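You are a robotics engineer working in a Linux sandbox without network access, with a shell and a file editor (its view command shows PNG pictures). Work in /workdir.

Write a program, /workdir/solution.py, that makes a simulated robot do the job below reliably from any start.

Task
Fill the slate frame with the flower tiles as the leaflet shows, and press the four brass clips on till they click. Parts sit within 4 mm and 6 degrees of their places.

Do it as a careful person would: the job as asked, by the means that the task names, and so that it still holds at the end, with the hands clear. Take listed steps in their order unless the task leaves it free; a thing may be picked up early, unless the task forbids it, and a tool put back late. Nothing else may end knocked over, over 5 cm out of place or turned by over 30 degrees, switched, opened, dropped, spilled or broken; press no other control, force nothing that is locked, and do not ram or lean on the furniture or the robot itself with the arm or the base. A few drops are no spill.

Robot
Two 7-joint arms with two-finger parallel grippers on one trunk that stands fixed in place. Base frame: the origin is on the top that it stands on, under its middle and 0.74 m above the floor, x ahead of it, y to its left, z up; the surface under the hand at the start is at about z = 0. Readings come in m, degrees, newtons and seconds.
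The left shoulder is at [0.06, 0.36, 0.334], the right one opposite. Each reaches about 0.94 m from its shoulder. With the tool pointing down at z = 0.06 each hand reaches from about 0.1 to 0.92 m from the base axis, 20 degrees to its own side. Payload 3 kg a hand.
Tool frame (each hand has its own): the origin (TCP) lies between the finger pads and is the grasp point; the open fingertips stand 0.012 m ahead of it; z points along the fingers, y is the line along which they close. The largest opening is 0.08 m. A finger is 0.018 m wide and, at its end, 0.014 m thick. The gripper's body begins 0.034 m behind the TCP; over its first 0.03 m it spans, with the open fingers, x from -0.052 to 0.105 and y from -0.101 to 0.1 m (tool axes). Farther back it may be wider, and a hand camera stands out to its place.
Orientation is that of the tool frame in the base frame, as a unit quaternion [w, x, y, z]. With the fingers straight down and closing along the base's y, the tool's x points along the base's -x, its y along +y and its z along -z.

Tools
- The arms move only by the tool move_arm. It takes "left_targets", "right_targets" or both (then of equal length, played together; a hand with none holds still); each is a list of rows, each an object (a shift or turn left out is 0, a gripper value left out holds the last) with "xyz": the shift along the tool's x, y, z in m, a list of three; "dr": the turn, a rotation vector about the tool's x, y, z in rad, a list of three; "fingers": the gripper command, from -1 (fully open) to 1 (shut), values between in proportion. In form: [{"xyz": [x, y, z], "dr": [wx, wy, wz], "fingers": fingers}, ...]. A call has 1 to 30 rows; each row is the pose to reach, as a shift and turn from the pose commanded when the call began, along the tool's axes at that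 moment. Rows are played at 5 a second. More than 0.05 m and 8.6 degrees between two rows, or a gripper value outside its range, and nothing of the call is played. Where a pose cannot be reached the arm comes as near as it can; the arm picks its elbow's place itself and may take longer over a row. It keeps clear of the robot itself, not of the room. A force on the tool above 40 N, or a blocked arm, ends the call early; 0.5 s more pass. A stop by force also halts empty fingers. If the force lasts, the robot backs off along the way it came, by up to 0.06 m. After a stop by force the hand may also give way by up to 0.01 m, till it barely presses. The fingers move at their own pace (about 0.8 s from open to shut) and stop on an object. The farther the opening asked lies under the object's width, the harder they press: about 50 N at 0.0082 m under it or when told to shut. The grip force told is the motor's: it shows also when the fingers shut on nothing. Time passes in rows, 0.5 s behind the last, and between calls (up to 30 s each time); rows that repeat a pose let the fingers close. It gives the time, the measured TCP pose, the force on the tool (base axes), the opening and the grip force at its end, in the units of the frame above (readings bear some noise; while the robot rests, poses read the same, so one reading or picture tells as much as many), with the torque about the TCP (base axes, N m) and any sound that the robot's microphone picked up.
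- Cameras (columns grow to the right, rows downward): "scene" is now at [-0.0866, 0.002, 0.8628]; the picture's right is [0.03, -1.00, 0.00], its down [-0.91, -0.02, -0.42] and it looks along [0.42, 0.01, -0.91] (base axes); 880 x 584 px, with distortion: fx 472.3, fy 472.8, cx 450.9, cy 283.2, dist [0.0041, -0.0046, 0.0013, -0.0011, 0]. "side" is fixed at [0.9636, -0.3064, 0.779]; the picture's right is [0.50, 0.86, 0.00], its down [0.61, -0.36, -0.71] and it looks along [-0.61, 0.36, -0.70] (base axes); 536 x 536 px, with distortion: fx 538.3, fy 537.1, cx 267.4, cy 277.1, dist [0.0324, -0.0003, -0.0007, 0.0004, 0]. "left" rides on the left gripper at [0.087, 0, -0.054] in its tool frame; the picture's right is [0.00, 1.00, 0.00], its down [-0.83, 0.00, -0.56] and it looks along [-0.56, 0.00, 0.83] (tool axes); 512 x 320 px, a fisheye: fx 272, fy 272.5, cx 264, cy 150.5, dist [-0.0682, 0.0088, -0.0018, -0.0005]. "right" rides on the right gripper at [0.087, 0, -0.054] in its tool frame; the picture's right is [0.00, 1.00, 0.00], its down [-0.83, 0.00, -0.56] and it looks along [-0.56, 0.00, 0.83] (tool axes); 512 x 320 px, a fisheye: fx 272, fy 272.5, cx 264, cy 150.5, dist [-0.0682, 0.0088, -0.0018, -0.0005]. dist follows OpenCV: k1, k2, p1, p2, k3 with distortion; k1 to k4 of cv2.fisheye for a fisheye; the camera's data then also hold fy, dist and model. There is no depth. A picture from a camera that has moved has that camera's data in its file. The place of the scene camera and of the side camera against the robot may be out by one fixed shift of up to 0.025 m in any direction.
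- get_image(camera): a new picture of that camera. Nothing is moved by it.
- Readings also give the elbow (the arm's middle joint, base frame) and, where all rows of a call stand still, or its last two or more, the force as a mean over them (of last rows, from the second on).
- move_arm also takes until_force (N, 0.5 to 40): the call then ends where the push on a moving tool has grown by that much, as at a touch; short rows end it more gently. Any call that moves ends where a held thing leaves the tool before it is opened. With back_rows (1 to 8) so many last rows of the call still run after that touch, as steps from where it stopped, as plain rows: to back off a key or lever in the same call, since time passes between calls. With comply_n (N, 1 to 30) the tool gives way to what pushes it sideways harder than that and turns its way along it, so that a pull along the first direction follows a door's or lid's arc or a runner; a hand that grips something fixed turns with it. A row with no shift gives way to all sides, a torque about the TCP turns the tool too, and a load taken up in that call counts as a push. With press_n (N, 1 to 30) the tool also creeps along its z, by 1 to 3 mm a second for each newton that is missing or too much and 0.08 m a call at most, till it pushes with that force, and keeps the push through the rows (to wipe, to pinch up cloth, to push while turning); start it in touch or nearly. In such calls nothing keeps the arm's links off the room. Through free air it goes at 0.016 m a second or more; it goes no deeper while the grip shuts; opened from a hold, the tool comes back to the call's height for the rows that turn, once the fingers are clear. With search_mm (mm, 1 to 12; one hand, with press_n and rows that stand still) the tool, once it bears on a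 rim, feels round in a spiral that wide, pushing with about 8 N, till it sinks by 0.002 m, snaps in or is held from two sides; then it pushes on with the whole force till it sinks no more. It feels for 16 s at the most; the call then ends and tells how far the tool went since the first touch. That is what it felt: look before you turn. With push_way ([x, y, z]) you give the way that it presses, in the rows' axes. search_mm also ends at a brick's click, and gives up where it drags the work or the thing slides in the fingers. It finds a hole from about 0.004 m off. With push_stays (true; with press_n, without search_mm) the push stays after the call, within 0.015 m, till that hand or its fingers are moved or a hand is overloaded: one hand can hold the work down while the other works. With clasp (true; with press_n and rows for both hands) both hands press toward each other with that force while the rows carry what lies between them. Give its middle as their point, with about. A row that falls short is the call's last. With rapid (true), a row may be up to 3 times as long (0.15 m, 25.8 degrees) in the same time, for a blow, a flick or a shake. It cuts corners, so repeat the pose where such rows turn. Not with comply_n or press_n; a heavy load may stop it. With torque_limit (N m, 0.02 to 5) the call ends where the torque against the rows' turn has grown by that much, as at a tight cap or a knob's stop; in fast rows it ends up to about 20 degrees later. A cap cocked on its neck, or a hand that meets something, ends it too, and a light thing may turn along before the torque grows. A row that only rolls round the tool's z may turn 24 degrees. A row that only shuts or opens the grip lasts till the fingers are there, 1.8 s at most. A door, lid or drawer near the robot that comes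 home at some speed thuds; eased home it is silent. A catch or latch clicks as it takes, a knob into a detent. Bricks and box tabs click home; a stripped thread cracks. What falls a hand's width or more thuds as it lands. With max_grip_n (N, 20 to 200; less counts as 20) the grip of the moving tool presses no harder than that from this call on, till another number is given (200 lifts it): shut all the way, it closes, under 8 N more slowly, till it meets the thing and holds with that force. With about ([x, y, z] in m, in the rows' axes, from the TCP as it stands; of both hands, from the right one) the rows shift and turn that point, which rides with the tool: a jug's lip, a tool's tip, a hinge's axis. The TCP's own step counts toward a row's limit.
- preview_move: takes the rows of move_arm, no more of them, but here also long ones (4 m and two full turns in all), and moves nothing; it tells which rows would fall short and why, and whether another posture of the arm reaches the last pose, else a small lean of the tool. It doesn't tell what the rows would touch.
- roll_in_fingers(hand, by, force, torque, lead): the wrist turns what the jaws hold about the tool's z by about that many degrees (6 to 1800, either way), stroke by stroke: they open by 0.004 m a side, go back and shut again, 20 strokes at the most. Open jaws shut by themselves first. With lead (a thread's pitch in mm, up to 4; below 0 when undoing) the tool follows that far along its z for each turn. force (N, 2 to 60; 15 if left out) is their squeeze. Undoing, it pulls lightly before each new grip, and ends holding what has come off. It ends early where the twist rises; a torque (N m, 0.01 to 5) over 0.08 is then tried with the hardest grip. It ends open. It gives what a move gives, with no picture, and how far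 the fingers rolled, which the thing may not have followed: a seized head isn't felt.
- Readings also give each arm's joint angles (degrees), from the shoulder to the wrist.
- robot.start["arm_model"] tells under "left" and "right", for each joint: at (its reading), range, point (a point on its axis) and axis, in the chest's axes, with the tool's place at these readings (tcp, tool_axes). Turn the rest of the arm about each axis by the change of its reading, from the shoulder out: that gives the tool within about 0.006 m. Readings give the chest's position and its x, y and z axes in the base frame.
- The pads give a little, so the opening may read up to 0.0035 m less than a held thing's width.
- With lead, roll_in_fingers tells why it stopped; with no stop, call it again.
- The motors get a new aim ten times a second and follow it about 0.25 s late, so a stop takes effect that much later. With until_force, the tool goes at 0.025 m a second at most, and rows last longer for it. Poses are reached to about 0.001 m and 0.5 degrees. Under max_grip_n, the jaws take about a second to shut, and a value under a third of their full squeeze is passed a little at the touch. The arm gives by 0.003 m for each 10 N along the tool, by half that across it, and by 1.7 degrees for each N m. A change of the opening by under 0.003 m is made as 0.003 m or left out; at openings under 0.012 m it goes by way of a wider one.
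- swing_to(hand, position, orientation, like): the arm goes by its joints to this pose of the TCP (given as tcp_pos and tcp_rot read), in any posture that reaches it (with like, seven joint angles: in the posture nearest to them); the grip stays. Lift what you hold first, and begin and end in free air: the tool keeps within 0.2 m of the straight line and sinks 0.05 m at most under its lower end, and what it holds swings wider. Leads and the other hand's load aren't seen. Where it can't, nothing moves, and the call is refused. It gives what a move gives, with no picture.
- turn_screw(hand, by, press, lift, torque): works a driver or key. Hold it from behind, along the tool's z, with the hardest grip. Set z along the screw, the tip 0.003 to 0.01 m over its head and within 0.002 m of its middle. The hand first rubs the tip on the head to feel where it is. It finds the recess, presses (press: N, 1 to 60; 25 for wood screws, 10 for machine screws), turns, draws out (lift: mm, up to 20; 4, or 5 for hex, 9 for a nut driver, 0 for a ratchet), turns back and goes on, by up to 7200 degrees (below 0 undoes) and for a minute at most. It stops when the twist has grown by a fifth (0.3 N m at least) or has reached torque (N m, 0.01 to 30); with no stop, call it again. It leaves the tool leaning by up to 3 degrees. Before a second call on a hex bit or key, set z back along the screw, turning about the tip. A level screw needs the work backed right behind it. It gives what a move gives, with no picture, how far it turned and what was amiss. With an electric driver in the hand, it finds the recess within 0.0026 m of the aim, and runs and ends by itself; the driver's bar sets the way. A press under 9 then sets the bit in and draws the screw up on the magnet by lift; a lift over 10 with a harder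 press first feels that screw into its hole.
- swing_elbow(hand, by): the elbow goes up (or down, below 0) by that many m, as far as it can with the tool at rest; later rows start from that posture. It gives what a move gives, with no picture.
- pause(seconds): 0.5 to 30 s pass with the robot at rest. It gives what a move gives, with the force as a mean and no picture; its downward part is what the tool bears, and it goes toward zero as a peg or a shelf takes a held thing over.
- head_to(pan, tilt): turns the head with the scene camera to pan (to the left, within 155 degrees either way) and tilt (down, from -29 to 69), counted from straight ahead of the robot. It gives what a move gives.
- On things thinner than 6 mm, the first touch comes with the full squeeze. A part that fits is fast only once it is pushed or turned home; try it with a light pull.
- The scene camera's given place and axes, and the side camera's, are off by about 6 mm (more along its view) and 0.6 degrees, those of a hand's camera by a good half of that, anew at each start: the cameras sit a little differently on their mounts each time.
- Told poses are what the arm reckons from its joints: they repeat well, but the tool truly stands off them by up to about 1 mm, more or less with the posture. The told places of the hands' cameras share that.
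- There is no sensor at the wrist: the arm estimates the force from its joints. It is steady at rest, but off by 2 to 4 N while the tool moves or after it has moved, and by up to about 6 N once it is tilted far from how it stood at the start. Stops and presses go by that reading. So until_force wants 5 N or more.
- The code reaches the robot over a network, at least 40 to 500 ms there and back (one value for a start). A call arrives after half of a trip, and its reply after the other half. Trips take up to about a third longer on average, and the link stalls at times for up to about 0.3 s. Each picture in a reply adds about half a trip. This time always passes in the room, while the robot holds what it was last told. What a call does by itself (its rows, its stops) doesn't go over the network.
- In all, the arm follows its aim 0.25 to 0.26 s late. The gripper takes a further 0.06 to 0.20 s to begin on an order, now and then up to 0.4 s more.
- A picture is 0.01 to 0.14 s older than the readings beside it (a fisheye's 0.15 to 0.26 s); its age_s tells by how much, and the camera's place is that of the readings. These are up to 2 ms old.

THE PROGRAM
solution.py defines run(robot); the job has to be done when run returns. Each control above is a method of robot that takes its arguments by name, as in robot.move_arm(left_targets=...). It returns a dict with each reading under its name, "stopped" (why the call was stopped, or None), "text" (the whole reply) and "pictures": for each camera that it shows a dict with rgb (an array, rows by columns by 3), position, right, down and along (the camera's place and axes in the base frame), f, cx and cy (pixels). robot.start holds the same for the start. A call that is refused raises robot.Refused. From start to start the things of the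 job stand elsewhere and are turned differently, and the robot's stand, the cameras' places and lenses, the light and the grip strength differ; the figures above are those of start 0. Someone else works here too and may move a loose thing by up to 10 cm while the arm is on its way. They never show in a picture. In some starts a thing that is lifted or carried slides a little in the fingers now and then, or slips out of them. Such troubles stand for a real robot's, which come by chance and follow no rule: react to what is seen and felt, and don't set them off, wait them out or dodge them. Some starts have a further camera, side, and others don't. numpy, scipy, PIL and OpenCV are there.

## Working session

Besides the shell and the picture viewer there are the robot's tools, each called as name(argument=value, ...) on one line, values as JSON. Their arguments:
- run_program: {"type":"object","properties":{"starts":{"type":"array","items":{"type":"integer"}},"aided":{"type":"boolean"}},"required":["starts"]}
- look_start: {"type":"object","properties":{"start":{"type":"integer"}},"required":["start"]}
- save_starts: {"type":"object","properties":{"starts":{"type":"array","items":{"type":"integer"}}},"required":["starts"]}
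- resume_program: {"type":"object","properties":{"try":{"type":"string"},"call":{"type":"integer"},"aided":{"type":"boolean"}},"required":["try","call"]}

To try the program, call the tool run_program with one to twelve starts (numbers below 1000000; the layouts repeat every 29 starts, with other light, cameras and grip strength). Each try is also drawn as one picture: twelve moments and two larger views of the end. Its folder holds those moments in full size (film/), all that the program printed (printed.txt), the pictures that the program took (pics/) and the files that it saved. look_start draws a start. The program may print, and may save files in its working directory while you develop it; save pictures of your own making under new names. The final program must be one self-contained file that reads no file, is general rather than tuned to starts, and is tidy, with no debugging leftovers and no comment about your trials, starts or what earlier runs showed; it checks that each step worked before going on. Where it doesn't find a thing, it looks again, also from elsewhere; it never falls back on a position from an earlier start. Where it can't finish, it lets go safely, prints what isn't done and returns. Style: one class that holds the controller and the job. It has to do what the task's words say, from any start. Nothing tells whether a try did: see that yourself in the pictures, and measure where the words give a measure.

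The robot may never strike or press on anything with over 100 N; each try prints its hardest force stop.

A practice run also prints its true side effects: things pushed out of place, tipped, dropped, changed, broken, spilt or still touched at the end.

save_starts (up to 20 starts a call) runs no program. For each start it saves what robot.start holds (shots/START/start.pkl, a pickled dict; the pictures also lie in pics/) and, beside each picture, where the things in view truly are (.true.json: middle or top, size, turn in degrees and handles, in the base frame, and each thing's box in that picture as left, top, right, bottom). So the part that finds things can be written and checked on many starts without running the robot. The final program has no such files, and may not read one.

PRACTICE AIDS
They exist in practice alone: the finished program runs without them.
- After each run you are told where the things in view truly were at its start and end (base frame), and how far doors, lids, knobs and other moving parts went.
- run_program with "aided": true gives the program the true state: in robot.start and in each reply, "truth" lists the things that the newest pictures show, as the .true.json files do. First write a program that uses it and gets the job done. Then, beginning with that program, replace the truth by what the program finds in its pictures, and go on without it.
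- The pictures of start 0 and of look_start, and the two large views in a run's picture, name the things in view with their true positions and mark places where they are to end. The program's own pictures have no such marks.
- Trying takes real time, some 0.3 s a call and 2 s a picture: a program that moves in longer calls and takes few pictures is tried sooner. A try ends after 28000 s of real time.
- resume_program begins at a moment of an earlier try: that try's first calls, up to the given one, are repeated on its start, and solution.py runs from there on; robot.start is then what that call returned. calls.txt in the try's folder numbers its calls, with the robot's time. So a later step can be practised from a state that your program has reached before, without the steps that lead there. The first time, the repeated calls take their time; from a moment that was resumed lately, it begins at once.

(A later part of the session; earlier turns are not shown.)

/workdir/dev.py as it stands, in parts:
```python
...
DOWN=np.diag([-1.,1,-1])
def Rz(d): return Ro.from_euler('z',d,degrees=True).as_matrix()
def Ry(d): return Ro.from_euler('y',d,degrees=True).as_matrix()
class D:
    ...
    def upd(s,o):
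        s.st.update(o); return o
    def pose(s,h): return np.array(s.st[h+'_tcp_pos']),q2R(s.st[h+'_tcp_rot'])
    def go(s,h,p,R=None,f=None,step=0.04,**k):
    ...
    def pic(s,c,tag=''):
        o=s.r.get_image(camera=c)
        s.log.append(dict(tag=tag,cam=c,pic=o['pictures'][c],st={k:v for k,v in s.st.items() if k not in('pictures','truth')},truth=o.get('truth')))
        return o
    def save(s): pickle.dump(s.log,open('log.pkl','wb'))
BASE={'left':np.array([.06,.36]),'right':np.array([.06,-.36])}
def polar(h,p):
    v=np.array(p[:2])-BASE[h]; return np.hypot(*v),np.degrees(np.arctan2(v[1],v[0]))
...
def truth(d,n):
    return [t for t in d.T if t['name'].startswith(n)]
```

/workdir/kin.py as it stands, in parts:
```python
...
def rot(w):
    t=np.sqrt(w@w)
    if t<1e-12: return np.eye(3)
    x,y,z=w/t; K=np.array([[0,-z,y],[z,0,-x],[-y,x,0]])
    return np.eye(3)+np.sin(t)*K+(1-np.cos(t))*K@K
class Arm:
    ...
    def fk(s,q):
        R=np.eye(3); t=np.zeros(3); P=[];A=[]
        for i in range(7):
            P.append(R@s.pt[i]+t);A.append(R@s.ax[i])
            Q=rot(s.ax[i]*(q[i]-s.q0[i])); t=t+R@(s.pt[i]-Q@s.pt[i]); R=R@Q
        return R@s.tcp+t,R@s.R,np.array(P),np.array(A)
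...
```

```bash
cd /workdir; for s in 26 7; do cut -c1-170 runs/007_start$s/printed.txt | sed 's/np.float64//g; s/hand would fall short: row [0-9, ]*//' | head -12; python3 - <<E
import pickle
L=pickle.load(open('runs/007_start$s/log.pkl','rb'))
for l in L:
    h=l['cam']
    if h!='scene' and (l['tag']!='frame' or h=='left'): print(l['tag'],h,[int(x) for x in l['st'][h+'_joint angles']],end='; ')
print()
E
done
```

```text
left [0.5586 0.0688 0.34  ] [0.5581, 0.0688, 0.34] None []
right [ 0.4601 -0.3319  0.34  ] [0.4594, -0.3318, 0.3402] None []
SKIP right [(0.445), (-0.373), 0.075] -91.93392791338296 right (row 23: joint 7 at its end (
SKIP right [(0.445), (-0.373), 0.075] -31.933927913382956 right (row 23: joint 7 at its end 
SKIP right [(0.445), (-0.373), 0.075] 28.066072086617044 right (row 24: joint 7 at its end (1 is at the shoulder); short
SKIP right [(0.261), (0.187), 0.075] -20.176303697441995 right (row 24: joint 7 at its end (1 is at the 
SKIP right [(0.171), (0.088), 0.075] -13.91581110821555 right (row 23: joint 7 at its end (1
SKIP right [(0.171), (0.088), 0.075] 46.08418889178445 right (row 23: joint 7 at its end (1 is at th
SKIP right [(0.46399999999999997), (-0.155), 0.06] 30 right (row 23: joint 7 at its end (1 i
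SKIP right [(0.46399999999999997), (-0.155), 0.06] 0 right (row 23: joint 7 at its end (1 is
SKIP right [(0.46399999999999997), (-0.155), 0.06] -30 right (row 23: joint 7 at its end (1 
SKIP right [0.45, (-0.22), 0.12] 0 right (row 23: joint 7 at its end (1 is at the shoulder); short by 
blue right [61, 1, -44, 170, 5, 8, 86]; blue right [56, 0, -39, 170, 2, 9, 28]; blue right [51, 1, -34, 170, 4, 9, -32]; blue right [46, 0, -29, 170, 2, 9, -92]; blue right [42, 0, -25, 170, 0, 8, -150]; blue right [38, 0, -21, 170, 3, 8, -202]; purple right [46, 12, -41, 156, 29, 16, -111]; purple right [34, 9, -31, 157, 19, 14, -164]; purple right [22, 8, -20, 158, 13, 14, -209]; pink right [104, 35, -33, 118, 33, 36, 8]; pink right [92, 31, -22, 119, 20, 32, -44]; pink right [81, 30, -11, 119, 10, 31, -97]; pink right [68, 29, 1, 119, 0, 30, -149]; pink right [58, 30, 10, 119, -10, 31, -192]; orange right [98, 17, -20, 144, 16, 20, -41]; orange right [86, 16, -9, 144, 7, 20, -95]; orange right [74, 15, 1, 144, -1, 20, -149]; orange right [64, 16, 10, 144, -8, 19, -194]; frame left [161, -48, -102, 132, -62, 55, 99]; frame left [159, -61, -102, 123, -43, 65, 83]; frame left [157, -67, -93, 130, -74, 72, 15]; frame left [157, -74, -93, 130, -79, 77, -74]; yellow left [124, -65, -102, 145, -85, 62, 83]; yellow left [124, -66, -101, 145, -85, 64, 22]; yellow left [123, -68, -101, 145, -86, 65, -37]; yellow left [123, -69, -101, 145, -87, 66, -97]; yellow left [123, -70, -101, 145, -87, 67, -147]; teal left [89, -64, -100, 158, -89, 62, -35]; teal left [89, -64, -100, 158, -88, 62, -95]; teal left [88, -65, -100, 158, -89, 63, -145]; 
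left [0.4958 0.453  0.34  ] [0.4957, 0.453, 0.3396] None []
right [ 0.5571 -0.0527  0.34  ] [0.557, -0.0529, 0.3402] None []
SKIP right [(0.224), (0.343), 0.075] -13.131445825621327 right (row 7: the arm would meet the robot's body; short by 0
SKIP right [(0.224), (0.343), 0.075] 46.86855417437867 right (row 8: the arm would meet the robot's body; short by 0.039 
SKIP right [(0.224), (0.343), 0.075] 106.86855417437867 right (row 12: the arm would meet the robot's body; shor
SKIP right [(0.224), (0.343), 0.075] 166.8685541743787 right (row 21: the arm would meet the other arm; short by 0.008 m
SKIP right [(0.224), (0.343), 0.075] 226.8685541743787 right (row 23: the arm would meet the rob
SKIP right [(0.224), (0.343), 0.075] 276.8685541743787 right (row 23: the arm would meet the
SKIP right [(0.421), (0.081), 0.06] 30 right (row 24: joint 7 at its end (1 is at the shoulder); short by 0.
SKIP right [(0.421), (0.081), 0.06] 0 right (row 23: joint 7 at its end (1 is at the shoulde
SKIP right [(0.421), (0.081), 0.06] -30 right (row 23: joint 7 at its end (1 is at the shoul
SKIP right [0.45, (0.0), 0.12] 0 right (row 23: joint 7 at its end (1 is at the shoulder); short by 0.
blue right [39, 21, 0, 134, 0, 24, 89]; blue right [27, 21, 10, 134, -10, 24, 37]; blue right [14, 23, 22, 134, -19, 25, -16]; blue right [1, 26, 34, 133, -31, 28, -67]; blue right [-9, 31, 44, 132, -42, 31, -121]; blue right [-16, 35, 51, 131, -51, 36, -164]; frame left [15, -12, 33, 165, 15, 25, 33]; frame left [12, -1, 25, 151, 19, 52, 22]; frame left [8, -27, 40, 162, 26, 41, 75]; frame left [39, -11, 10, 173, 19, 2, -14]; frame left [40, -12, 4, 165, 1, 27, -47]; frame left [39, -11, 8, 163, -25, 31, -65]; frame left [53, -10, -10, 165, -4, 24, -133]; frame left [54, 3, -10, 164, 1, 12, -137]; frame left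 [52, 0, -14, 170, 0, 9, -52]; frame left [58, 7, -7, 158, 3, 14, -43]; frame left [56, 0, -19, 170, -1, 10, 38]; frame left [62, 7, -12, 158, 5, 14, 45]; teal left [60, 7, -14, 158, 6, 14, 47]; teal left [59, 7, -17, 159, 1, 13, 47]; teal left [11, 8, -21, 158, 13, 14, -39]; teal left [0, 8, -11, 158, 5, 13, -93]; teal left [-12, 7, 0, 158, 1, 14, -151]; teal left [-17, 8, 3, 158, -1, 13, -199]; 
```

```bash
cd /workdir
cat >> kin.py <<'E'
    def posture(s,p,R):
        out=[]
        v=p[:2]-s.pt[0,:2]; b=np.arctan2(v[1],v[0])
        q=np.radians([0,10,0,130,0,40,0.]); q[0]=b*s.ax[0,2]
        _,B,_,A=s.fk(q); x=B.T@R[:,0]; q[6]=np.arctan2(x[1],x[0])*(A[6]@B[:,2])
        for t in (0,-2*np.pi,2*np.pi):
            if not s.lim[6,0]-.5<q[6]+t<s.lim[6,1]+.5: continue
            u=q.copy(); u[6]+=t
            for it in range(80):
                a,B,P,A=s.fk(u)
                e=np.r_[p-a,0.3*Ro.from_matrix(R@B.T).as_rotvec()]
                J=np.vstack([np.cross(A,a-P).T,0.3*A.T])
                g=np.zeros((2,7)); g[0,2]=g[1,4]=1
                Ji=J.T@np.linalg.inv(J@J.T+1e-5*np.eye(6)); n=np.linalg.svd(J)[2][-1]
                dq=Ji@e; gn=g@n
                dq=dq-n*(gn@(g@(u+dq)))/(gn@gn+0.02)
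                if np.linalg.norm(e)<2e-4 and np.abs(dq).max()<.01: break
                u=u+dq*min(1,0.4/np.abs(dq).max())
            else: continue
            if (u>s.lim[:,0]+.02).all() and (u<s.lim[:,1]-.02).all(): out.append(u)
        return out
E
cat >> dev.py <<'E'
from kin import Arm
def R2q(R):
    x,y,z,w=Ro.from_matrix(R).as_quat(); return [w,x,y,z]
def swing(d,h,p,yaw,lean=0):
    if not hasattr(d,'A'): d.A={k:Arm(d.r.start['arm_model'][k],np.array(d.r.start['chest position'])) for k in BASE}
    p=np.array(p,float); R=Rz(yaw)@Ry(lean)@DOWN; Q=d.A[h].posture(p,R)
    if not Q: print('NOIK',h,p,yaw,lean); return False
    t0=d.st['time_s']; q0=d.st[h+'_joint angles']
    try: o=d.upd(d.r.swing_to(hand=h,position=list(p),orientation=R2q(R),like=list(np.degrees(Q[0]))))
    except d.r.Refused as e: print('REF',h,p,round(yaw),lean,e); return False
    P,B=d.pose(h)
    print(h,'dt %.1f dq %d'%(o['time_s']-t0,np.abs(np.array(q0)-o[h+'_joint angles']).max()),'qerr',np.round(o[h+'_joint angles']-np.degrees(Q[0])).astype(int),'perr',np.round(1000*(P-p),1),'%.2f'%np.degrees(Ro.from_matrix(B.T@R).magnitude()),o['stopped'])
    return True
E
cat > solution.py <<'E'
import sys,time; sys.path.insert(0,'/workdir')
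from dev import *
PARK={'left':[0.33,0.66,0.30],'right':[0.33,-0.66,0.30]}
def run(robot):
    d=D(robot); d.T=robot.start['truth']
    for h in PARK:
        p,_=d.pose(h); d.go(h,[p[0],p[1],0.34]); assert swing(d,h,PARK[h],48 if h=='left' else -48)
    F=np.array(truth(d,'slate')[0]['centre'])
    jobs={'right':['orange','purple'],'left':['red','teal']} if F[1]<0 else {'right':['purple'],'left':['green']}
    for h in ('right','left'):
        s=1 if h=='right' else -1
        swing(d,h,[0.40,-0.3*s,0.2],0)
        for (dx,dy,z,yaw,lean) in [(0,0,.14,0,0),(0,0,.14,0,25),(0,0,.2,-50*s,0),(0,0,.14,45*s,-15),(0,0,.15,90*s,0),(0,0,.15,135*s,15),(0,0,.14,180*s,0),(0,0,.08,180*s,0),(0,.05,.08,90*s,0),(0,-.05,.08,90*s,0),(0,.05,.08,0,0),(0,-.05,.08,0,0)]:
            if swing(d,h,[F[0]+dx,F[1]+dy,z],yaw,lean): d.pic(h,'frame')
        for n in jobs[h]:
            c=np.array(truth(d,n)[0]['centre']); r,b=polar(h,c)
            for psi in (-90,-30,30,90,150,200):
                if swing(d,h,[c[0],c[1],0.075],b+s*psi,0): d.pic(h,n)
        if h=='right':
            c=np.array(sorted(truth(d,'brass'),key=lambda t:t['centre'][0])[0]['centre'])
            swing(d,h,[c[0]-0.03,c[1],0.12],60,0)
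            for yaw in (70,30,0,-30,-60):
                if swing(d,h,[c[0]-0.01,c[1],0.065],yaw,0): d.pic(h,'clip')
            L=np.array(truth(d,'tile panel')[0]['centre'])
            swing(d,h,[0.45,L[1]-0.15,0.12],0,0)
            for dy,z,l in ((-0.15,.11,-25),(-0.14,.105,-30),(-0.16,.11,-35)):
                if swing(d,h,[0.575,L[1]+dy,z],0,l): d.pic(h,'leaf')
            swing(d,h,[0.45,L[1]-0.15,0.12],0,0)
        swing(d,h,[0.40,-0.3*s,0.2],0); assert swing(d,h,PARK[h],-48*s)
    d.pic('scene','scene')
    d.save()
E
```

```text
(no output)
```

run_program(starts=[3,7], aided=true)

```text
start 3: the program ran to its end; ended at 159 s after 126 calls; force stops 0; side effects: none; picture: runs/008_start3/film.png
truly, at the start (base frame, m): slate frame middle [0.32, -0.02, 0.028], turned -90.0 degrees; green flower tile middle [0.259, -0.389, 0.028], turned 22.0 degrees; yellow flower tile middle [0.369, 0.175, 0.026], turned -125.0 degrees; blue flower tile middle [0.363, -0.224, 0.028], turned 0.0 degrees; pink flower tile middle [0.239, 0.379, 0.026], turned 48.0 degrees; red flower tile middle [0.245, -0.211, 0.026], turned -142.0 degrees; teal flower tile middle [0.472, 0.266, 0.028], turned -11.0 degrees; orange flower tile middle [0.182, -0.026, 0.014], turned 79.0 degrees; purple flower tile middle [0.376, -0.427, 0.028], turned 164.0 degrees; brass clip middle [0.497, -0.234, 0.02], turned 174.0 degrees; brass clip middle [0.44, -0.016, 0.02], turned 151.0 degrees; brass clip middle [0.501, 0.108, 0.02], turned 176.0 degrees; brass clip middle [0.489, -0.175, 0.02], turned 34.0 degrees; tile panel leaflet middle [0.652, -0.02, 0.133], turned -90.0 degrees; rubber stamp middle [0.848, -0.21, 0.179], turned -90.0 degrees; panel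 ware board middle [0.375, -0.02, 0.006], turned -90.0 degrees
truly, at the end (base frame, m): slate frame middle [0.32, -0.02, 0.028], turned -90.0 degrees; green flower tile middle [0.259, -0.389, 0.028], turned 22.0 degrees; yellow flower tile middle [0.369, 0.175, 0.026], turned -125.0 degrees; blue flower tile middle [0.363, -0.224, 0.028], turned 0.0 degrees; pink flower tile middle [0.239, 0.379, 0.026], turned 48.0 degrees; red flower tile middle [0.245, -0.211, 0.026], turned -142.0 degrees; teal flower tile middle [0.472, 0.266, 0.028], turned -11.0 degrees; orange flower tile middle [0.182, -0.026, 0.014], turned 79.0 degrees; purple flower tile middle [0.376, -0.427, 0.028], turned 164.0 degrees; brass clip middle [0.497, -0.234, 0.02], turned 174.0 degrees; brass clip middle [0.44, -0.016, 0.02], turned 151.0 degrees; brass clip middle [0.501, 0.108, 0.02], turned 176.0 degrees; brass clip middle [0.489, -0.175, 0.02], turned 34.0 degrees
 dq 30 qerr [0 0 0 0 0 0 0] perr [0.2 0.7 0. ] 0.24 None
right dt 1.1 dq 7 qerr [ 1  0 -2  0 -6  0  6] perr [0.  0.3 0.3] 0.19 None
right dt 1.2 dq 13 qerr [ 0  0  0  0 -1  0  0] perr [ 0.3 -0.2 -0.1] 0.32 None
right dt 2.0 dq 43 qerr [ 2  0 -2  0  0  0  0] perr [-0.3  0.3 -0.5] 0.32 None
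right dt 1.5 dq 27 qerr [0 0 0 0 0 0 0] perr [-0.3  0.   0.4] 0.26 None
right dt 2.4 dq 56 qerr [ 1  0 -1  0 -1  0  0] perr [-0.2 -0.4 -0.3] 0.16 None
left dt 2.4 dq 55 qerr [-1  0  1  0  0  0  0] perr [-0.2 -0.6 -0.1] 0.23 None
left dt 2.0 dq 46 qerr [0 0 0 0 0 0 0] perr [ 0.2 -0.2 -0.4] 0.28 None
left dt 1.5 dq 24 qerr [-1  0  1  0  0  0  0] perr [ 0.1  0.  -0.2] 0.07 None
left dt 2.5 dq 71 qerr [-5  0  5  0  1  0 -1] perr [-0.2  0.  -0.2] 0.15 None
left dt 2.8 dq 81 qerr [-3  0  3  0  0  0  0] perr [ 0.  -0.3  0.2] 0.14 None
left dt 2.3 dq 57 qerr [-6  0  6  0 -1  0  1] perr [-0.3  0.4 -0.2] 0.08 None
left dt 1.4 dq 23 qerr [-3  0  3  0 -1  0  0] perr [ 0.2  0.  -0.1] 0.20 None
left dt 2.5 dq 66 qerr [-5  0  5  0 -1  0  1] perr [ 0.  -0.3 -0.2] 0.16 None
left dt 1.3 dq 9 qerr [ 1  0 -1  0  1  0  0] perr [-0.1 -0.3  0. ] 0.20 None
left dt 2.9 dq 87 qerr [-1  0  1  0 -1  0  0] perr [-0.2  0.4 -0.2] 0.23 None
left dt 1.3 dq 15 qerr [-3  0  3  0 -2  0  2] perr [-0.2 -0.1 -0.7] 0.18 None
left dt 2.8 dq 80 qerr [0 0 0 0 0 0 0] perr [ 0.6  0.5 -0.1] 0.11 None
left dt 1.3 dq 15 qerr [-2  0  1  0 -1  0  1] perr [-0.3  0.2  0. ] 0.32 None
left dt 1.7 dq 30 qerr [0 0 0 0 0 0 0] perr [-0.2 -0.4 -0.3] 0.26 None
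left dt 2.3 dq 59 qerr [-2  0  2  0 -1  0  1] perr [-0.1  0.1 -0.3] 0.30 None
left dt 2.3 dq 59 qerr [-2  0  2  0 -2  0  1] perr [0.2 0.4 0.2] 0.21 None
left dt 2.2 dq 59 qerr [-3  0  3  0 -3  0  2] perr [ 0.3 -0.2  0.1] 0.17 None
left dt 2.4 dq 59 qerr [-4  0  4  0 -4  0  3] perr [0.2 0.  0. ] 0.16 None
left dt 2.1 dq 50 qerr [-4  0  4  0 -3  0  2] perr [ 0.4  0.1 -0.2] 0.19 None
left dt 7.6 dq 287 qerr [ 2  0 -2  0  1  0 -1] perr [ 0.2 -0.2  0. ] 0.13 None
left dt 2.3 dq 59 qerr [0 0 0 0 0 0 0] perr [ 0.4  0.2 -0.2] 0.26 None
left dt 2.2 dq 59 qerr [0 0 0 0 0 0 0] perr [ 0.2 -0.1 -0.4] 0.13 None
left dt 2.3 dq 58 qerr [-2  0  2  0 -2  0  1] perr [ 0.3 -0.1 -0.5] 0.16 None
left dt 2.5 dq 61 qerr [-1  0  1  0  0  0  0] perr [ 0.3  0.5 -0.3] 0.23 None
left dt 2.0 dq 48 qerr [-4  0  3  0 -2  0  1] perr [ 0.3 -0.6 -0.3] 0.29 None
left dt 5.8 dq 208 qerr [0 0 0 0 0 0 0] perr [-0.4  0.   0.4] 0.11 None
left dt 2.4 dq 56 qerr [ 1  0 -1  0  0  0  0] perr [-0.4  0.   0.4] 0.16 None

start 7: the program ran to its end; ended at 130 s after 98 calls; force stops 0; side effects: none; picture: runs/008_start7/film.png
truly, at the start (base frame, m): slate frame middle [0.311, 0.117, 0.028], turned -91.0 degrees; green flower tile middle [0.201, -0.217, 0.028], turned 145.0 degrees; yellow flower tile middle [0.363, 0.311, 0.026], turned -126.0 degrees; blue flower tile middle [0.455, -0.036, 0.028], turned -117.0 degrees; pink flower tile middle [0.289, 0.439, 0.026], turned 26.0 degrees; red flower tile middle [0.159, -0.051, 0.019], turned -125.0 degrees; teal flower tile middle [0.435, 0.446, 0.028], turned -45.0 degrees; orange flower tile middle [0.224, 0.343, 0.026], turned 172.0 degrees; purple flower tile middle [0.383, -0.272, 0.028], turned 131.0 degrees; brass clip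 middle [0.496, 0.112, 0.02], turned -82.0 degrees; brass clip middle [0.431, 0.081, 0.02], turned -139.0 degrees; brass clip middle [0.504, 0.305, 0.02], turned -35.0 degrees; brass clip middle [0.502, 0.178, 0.02], turned -39.0 degrees; tile panel leaflet middle [0.657, 0.15, 0.133], turned -90.0 degrees; rubber stamp middle [0.848, -0.06, 0.179], turned -90.0 degrees; ink pad middle [0.888, 0.03, 0.147], turned 0.0 degrees
truly, at the end (base frame, m): slate frame middle [0.311, 0.117, 0.028], turned -91.0 degrees; green flower tile middle [0.201, -0.217, 0.028], turned 145.0 degrees; yellow flower tile middle [0.363, 0.311, 0.026], turned -126.0 degrees; blue flower tile middle [0.455, -0.036, 0.028], turned -117.0 degrees; pink flower tile middle [0.289, 0.439, 0.026], turned 26.0 degrees; red flower tile middle [0.159, -0.051, 0.019], turned -125.0 degrees; teal flower tile middle [0.435, 0.446, 0.028], turned -45.0 degrees; orange flower tile middle [0.224, 0.343, 0.026], turned 172.0 degrees; purple flower tile middle [0.383, -0.272, 0.028], turned 131.0 degrees; brass clip middle [0.496, 0.112, 0.02], turned -82.0 degrees; brass clip middle [0.431, 0.081, 0.02], turned -139.0 degrees; brass clip middle [0.504, 0.305, 0.02], turned -35.0 degrees; brass clip middle [0.502, 0.178, 0.02], turned -39.0 degrees
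0.15 None
right dt 1.1 dq 11 qerr [ 0  0  0  0 -1  0  1] perr [-0.5  0.   0.2] 0.25 None
right dt 2.1 dq 39 qerr [0 0 0 0 0 0 0] perr [-0.2 -0.3  0.2] 0.37 None
right dt 1.8 dq 30 qerr [0 0 0 0 0 0 0] perr [-0.3 -0.1  0. ] 0.16 None
right dt 1.8 dq 30 qerr [0 0 0 0 0 0 0] perr [-0.4  0.   0. ] 0.31 None
right dt 1.8 dq 29 qerr [ 1  0 -1  0  1  0  0] perr [-0.1 -0.2 -0.2] 0.28 None
right dt 2.7 dq 67 qerr [-1  0  1  0 -1  0  1] perr [-0.4 -0.1  0.1] 0.34 None
right dt 1.7 dq 29 qerr [ 0  0  0  0  1  0 -1] perr [0.5 0.3 0.2] 0.24 None
right dt 1.3 dq 10 qerr [0 0 0 0 0 0 0] perr [0.  0.2 0.1] 0.29 None
right dt 1.4 dq 9 qerr [ 0  0  0  0  2  0 -2] perr [-0.5  0.6 -0.4] 0.23 None
right dt 2.3 dq 43 qerr [0 0 0 0 0 0 1] perr [-0.2 -0.   0.5] 0.32 None
right dt 2.1 dq 39 qerr [0 0 0 0 0 0 0] perr [ 0.1 -0.6  0.3] 0.32 None
right dt 2.6 dq 56 qerr [ 1  0 -1  0  0  0  0] perr [ 0.2 -0.3  0.3] 0.33 None
left dt 2.4 dq 56 qerr [0 0 0 0 0 0 0] perr [0.4 0.1 0.4] 0.32 None
left dt 1.8 dq 34 qerr [-1  0  2  0  0  0  0] perr [-0.1  0.2  0. ] 0.36 None
left dt 1.8 dq 26 qerr [ 4  0 -4  0  0  0  0] perr [ 0.4  0.3 -0.1] 0.13 None
left dt 2.6 dq 69 qerr [-2  0  2  0  1  0 -1] perr [-0.3 -0.4 -0.2] 0.20 None
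NOIK left [0.311 0.117 0.14 ] -45 -15
left dt 4.5 dq 138 qerr [ 2  0 -2  0 -1  0  1] perr [ 0.2  0.  -0.2] 0.16 None
left dt 1.7 dq 26 qerr [ 3  0 -3  0 -1  0  1] perr [-0.4  0.1 -0.4] 0.20 None
left dt 2.8 dq 71 qerr [ 2  0 -2  0 -1  0  1] perr [ 0.3 -0.5 -0.4] 0.26 None
left dt 1.4 dq 13 qerr [ 2  0 -2  0  0  0  0] perr [ 0.3 -0.2  0.2] 0.16 None
left dt 3.1 dq 83 qerr [ 7  0 -7  0  0  0  0] perr [-0.1 -0.1 -0.5] 0.16 None
left dt 1.5 dq 12 qerr [ 1  0 -1  0  0  0  0] perr [ 0.  -0.6 -0.5] 0.00 None
left dt 2.9 dq 78 qerr [ 12   0 -12   0   0   0   0] perr [-0.2  0.7 -0.3] 0.28 None
left dt 1.6 dq 12 qerr [-1  0  1  0  0  0  0] perr [ 0.1 -0.3 -0.6] 0.26 None
left dt 2.4 dq 41 qerr [-1  0  1  0 -1  1  1] perr [-0.2 -0.5 -0.1] 0.37 None
REF left [ 0.201 -0.217  0.075] -46 0 it found no way there; nothing moved
left dt 4.0 dq 118 qerr [-3  0  3  0 -3  0  2] perr [ 0.3 -0.1 -0.6] 0.20 None
left dt 2.7 dq 63 qerr [ 2  0 -1  0  2  0 -1] perr [-0.2  0.1 -0.3] 0.26 None
REF left [ 0.201 -0.217  0.075] -226 0 it found no way there; nothing moved
left dt 3.7 dq 107 qerr [-2  0  2  0 -2  0  2] perr [0.1 0.3 0.5] 0.16 None
left dt 6.0 dq 207 qerr [-1  0  1  0  1  0 -1] perr [ 0.2 -0.1  0.2] 0.32 None
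left dt 2.5 dq 56 qerr [ 1  0 -1  0 -1  0  1] perr [-0.1  0.2 -0.3] 0.11 None
```

```bash
cd /workdir; grep -h -E 'REF|NOIK' runs/008*/printed.txt | cut -c1-220; head -22 runs/008_start3/printed.txt
```

```text
NOIK left [0.311 0.117 0.14 ] -45 -15
REF left [ 0.201 -0.217  0.075] -46 0 it found no way there; nothing moved
REF left [ 0.201 -0.217  0.075] -226 0 it found no way there; nothing moved
left [0.5411 0.156  0.34  ] [0.5411, 0.1562, 0.3405] None []
left dt 2.7 dq 64 qerr [ 1  0 -2  0  0  0  0] perr [-0.4  0.4  0.3] 0.42 None
right [ 0.5148 -0.2692  0.34  ] [0.5148, -0.2692, 0.3402] None []
right dt 2.4 dq 52 qerr [ 2  0 -1  0 -1  0  0] perr [-0.2 -0.1 -0.5] 0.13 None
right dt 2.4 dq 56 qerr [0 0 0 0 0 0 0] perr [-0.4  0.  -0.3] 0.11 None
right dt 2.0 dq 43 qerr [-4  0  4  0  0  0  0] perr [-0.3  0.6 -0.1] 0.16 None
right dt 1.5 dq 25 qerr [0 0 0 0 0 0 0] perr [-0.2  0.2  0.2] 0.18 None
right dt 2.5 dq 71 qerr [-3  0  3  0  1  0  0] perr [ 0.  -0.6  0.3] 0.39 None
right dt 2.8 dq 83 qerr [ 1  0  0  0  1  0 -1] perr [-0.3 -0.5  0.2] 0.15 None
right dt 2.2 dq 56 qerr [-1  0  1  0  0  0  0] perr [-0.7  0.1  0.6] 0.16 None
right dt 1.5 dq 25 qerr [-4  0  4  0 -1  0  0] perr [0.1 0.1 0. ] 0.44 None
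right dt 2.5 dq 69 qerr [-4  0  4  0  0  0  0] perr [ 0.7 -0.3  0.2] 0.20 None
right dt 1.1 dq 10 qerr [-5  0  4  0 -2  0  2] perr [0.2 0.1 0.4] 0.26 None
right dt 3.1 dq 91 qerr [0 0 0 0 0 0 0] perr [-0.2  0.2 -0.2] 0.30 None
right dt 1.4 dq 14 qerr [ 1  0 -1  0  1  0 -1] perr [ 0.1 -0.2  0.3] 0.23 None
right dt 3.2 dq 99 qerr [-1  0  0  0  0  0  0] perr [ 0.   0.2 -0.2] 0.28 None
right dt 1.3 dq 14 qerr [ 1  0 -1  0  1  0 -1] perr [0.2 0.  0.4] 0.28 None
right dt 1.8 dq 44 qerr [-4  0  3  0 -2  0  2] perr [-0.6  0.2 -0.4] 0.28 None
right dt 2.4 dq 62 qerr [0 0 0 0 0 0 0] perr [-0.5  0.1 -0.1] 0.26 None
right dt 2.2 dq 58 qerr [-3  0  2  0 -2  0  1] perr [ 0.1  0.1 -0.5] 0.16 None
right dt 2.3 dq 60 qerr [-6  0  5  0 -2  0  1] perr [0. 0. 0.] 0.12 None
right dt 2.3 dq 59 qerr [-8  0  7  0 -2  0  1] perr [-0.1  0.1 -0.3] 0.17 None
```

```bash
cd /workdir
python3 - <<'E'
import cv2,numpy as np,pickle
L=pickle.load(open('runs/008_start3/log.pkl','rb'))+pickle.load(open('runs/008_start7/log.pkl','rb'))
g=lambda t:[l['pic']['rgb'][:,:,::-1] for l in L if l['tag']==t]
z=lambda i,k:cv2.resize(i,None,fx=k,fy=k,interpolation=cv2.INTER_CUBIC)
r1=np.hstack([z(g(t)[k][70:230,185:345],3) for t,k in(('red',1),('teal',2),('green',2))])
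r2=np.hstack([z(g('orange')[0][70:230,185:345],3),z(g('clip')[2][110:230,205:325],4),z(g('frame')[10][0:160,352:512],3)])
cv2.imwrite('v/a.png',np.vstack([r1,r2]))
cv2.imwrite('v/b.png',z(g('leaf')[1][30:260,90:440],4))
E
```

```text
(no output)
```

View /workdir/v/a.png

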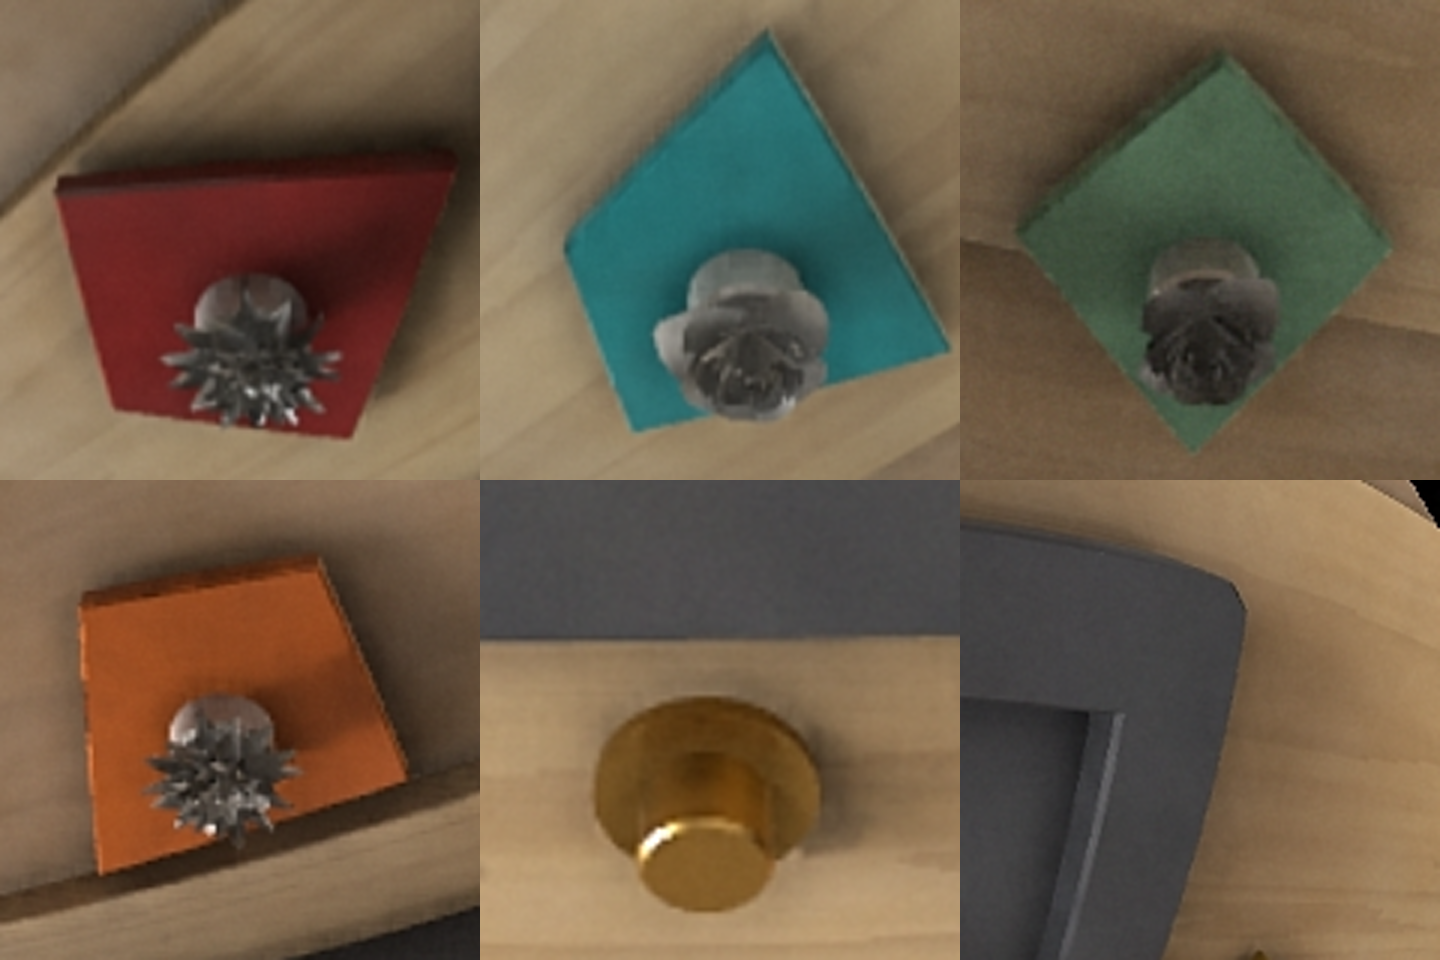

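View /workdir/v/b.png

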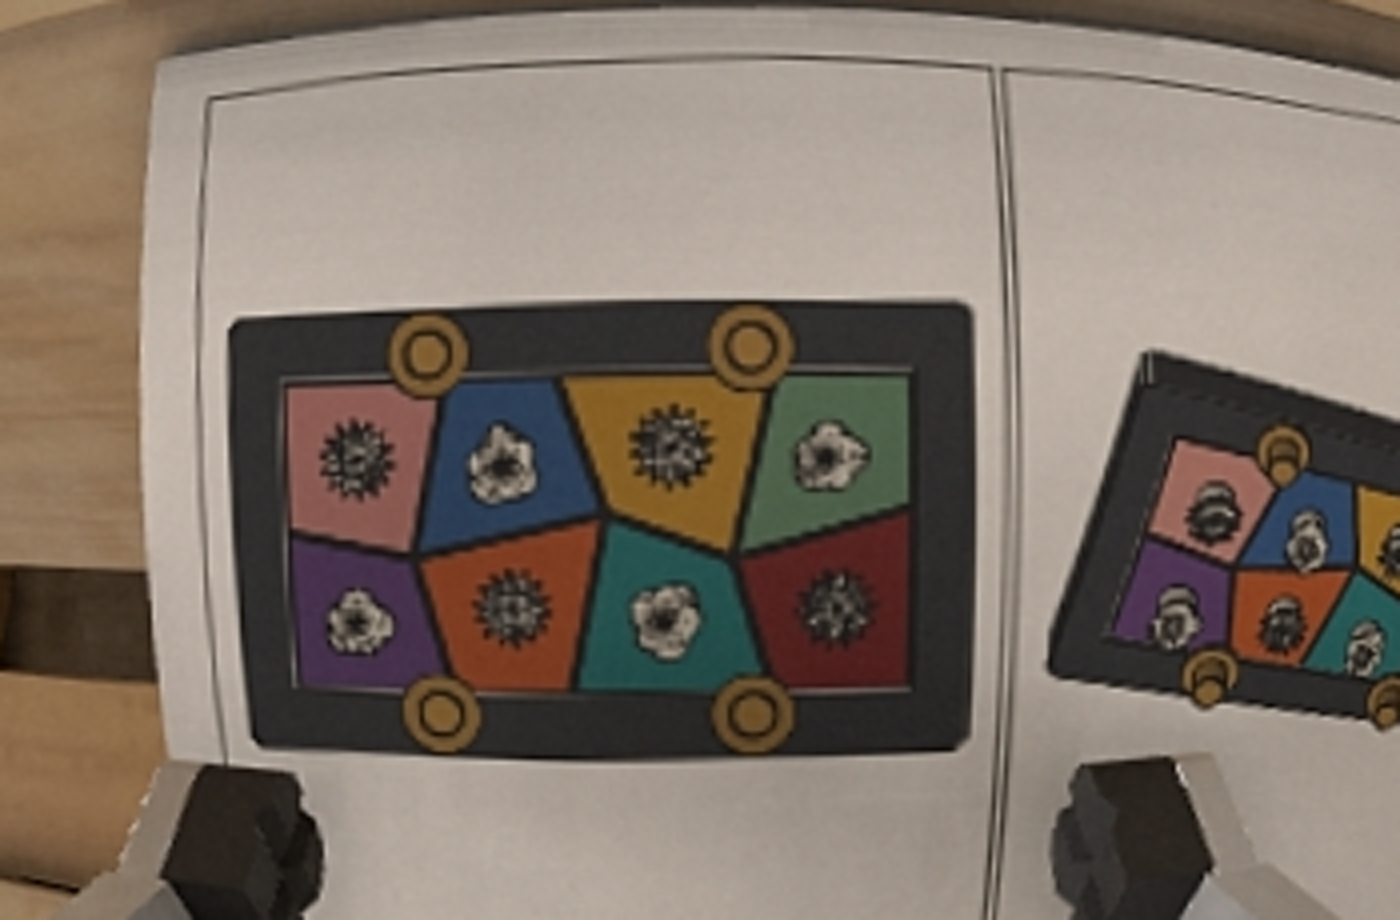

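```bash
cd /workdir; cat > vis.py <<'E'
import numpy as np, cv2
from kin import rot
from dev import q2R
class View:
    def __init__(s,pic,tool=None):
        s.rgb=pic['rgb']; s.f=np.array([pic['f'],pic.get('fy',pic['f'])]); s.c=np.array([pic['cx'],pic['cy']])
        s.k=np.array(pic['dist']); s.fish=pic['model']=='fisheye'
        s.p0=np.array(pic['position'],float); u,_,v=np.linalg.svd(np.array([pic['right'],pic['down'],pic['along']]).T); s.R0=u@v
        s.fix(np.zeros(6))
        L=np.log(s.rgb.astype(np.float32)+12)
        s.feat=np.dstack([L[...,0]-L[...,1],L[...,1]-L[...,2],L.mean(2)])
    def fix(s,x):
        s.p=s.p0+s.R0@x[:3]; s.R=s.R0@rot(x[3:6]); s.ds=1+x[6] if len(x)>6 else 1; s.dc=x[7:9] if len(x)>7 else 0
        s.dk=np.r_[x[9],0,0,0] if len(x)>9 else 0
    def project(s,P):
        q=(P-s.p)@s.R; r=np.hypot(q[...,0],q[...,1])+1e-12
        t=np.arctan2(r,q[...,2]); k=s.k+s.dk; t2=t*t
        d=t*(1+t2*(k[0]+t2*(k[1]+t2*(k[2]+t2*k[3]))))
        return q[...,:2]*(d/r)[...,None]*s.f*s.ds+s.c+s.dc
    def rays(s,uv):
        m=(np.asarray(uv,float)-s.c)/s.f; d=np.hypot(m[...,0],m[...,1])+1e-12; t=d.copy(); k=s.k
        for _ in range(8): t2=t*t; t=d/(1+t2*(k[0]+t2*(k[1]+t2*(k[2]+t2*k[3]))))
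        return np.concatenate([m*(np.sin(t)/d)[...,None],np.cos(t)[...,None]],-1)@s.R.T
    def on_plane(s,uv,z):
        r=s.rays(uv); return s.p+r*((z-s.p[2])/r[...,2])[...,None]
    def sample(s,img,uv,interp=cv2.INTER_LINEAR):
        uv=uv.astype(np.float32); return cv2.remap(img,uv[...,0],uv[...,1],interp)
E
cat > t2.py <<'E'
from vis import *; import pickle
L=pickle.load(open('runs/008_start3/log.pkl','rb'))+pickle.load(open('runs/008_start7/log.pkl','rb'))
Ls=[l for l in L if l['tag']=='leaf']
v=View(Ls[1]['pic'])
def px(a): return (np.array(a,float)+.5)/4-.5+[90,30]
def nrm(uv): r=v.rays(uv)@v.R; return r[...,:2]/r[...,2:]
# outer corners (virtual) in picture: pink, green, red, purple
C=px([[228,315],[973,301],[971,751],[253,750]]); W=np.array([[134,-80],[-134,-80],[-134,80],[134,80.]])
H=cv2.getPerspectiveTransform(W.astype('f4'),nrm(C).astype('f4'))
def warp(v,H,k=5):
    X,Y=np.meshgrid(np.arange(-145*k,145*k)/k,-np.arange(-92*k,92*k)/k)
    q=np.dstack([X,Y,np.ones_like(X)])@H.T
    return v.sample(v.rgb,v.project(v.p+(q/q[...,2:])@v.R.T),cv2.INTER_CUBIC)
im=warp(v,H)
for x in range(-140,141,10): cv2.line(im,((x+145)*5,0),((x+145)*5,12 if x%50 else 30),(255,0,0),1)
for y in range(-90,91,10): cv2.line(im,(0,(92-y)*5),(12 if y%50 else 30,(92-y)*5),(255,0,0),1)
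cv2.imwrite('v/a.png',im[:,:,::-1]); cv2.imwrite('v/leafrect.png',im[:,:,::-1])
E
python3 t2.py
```

```text
(no output)
```

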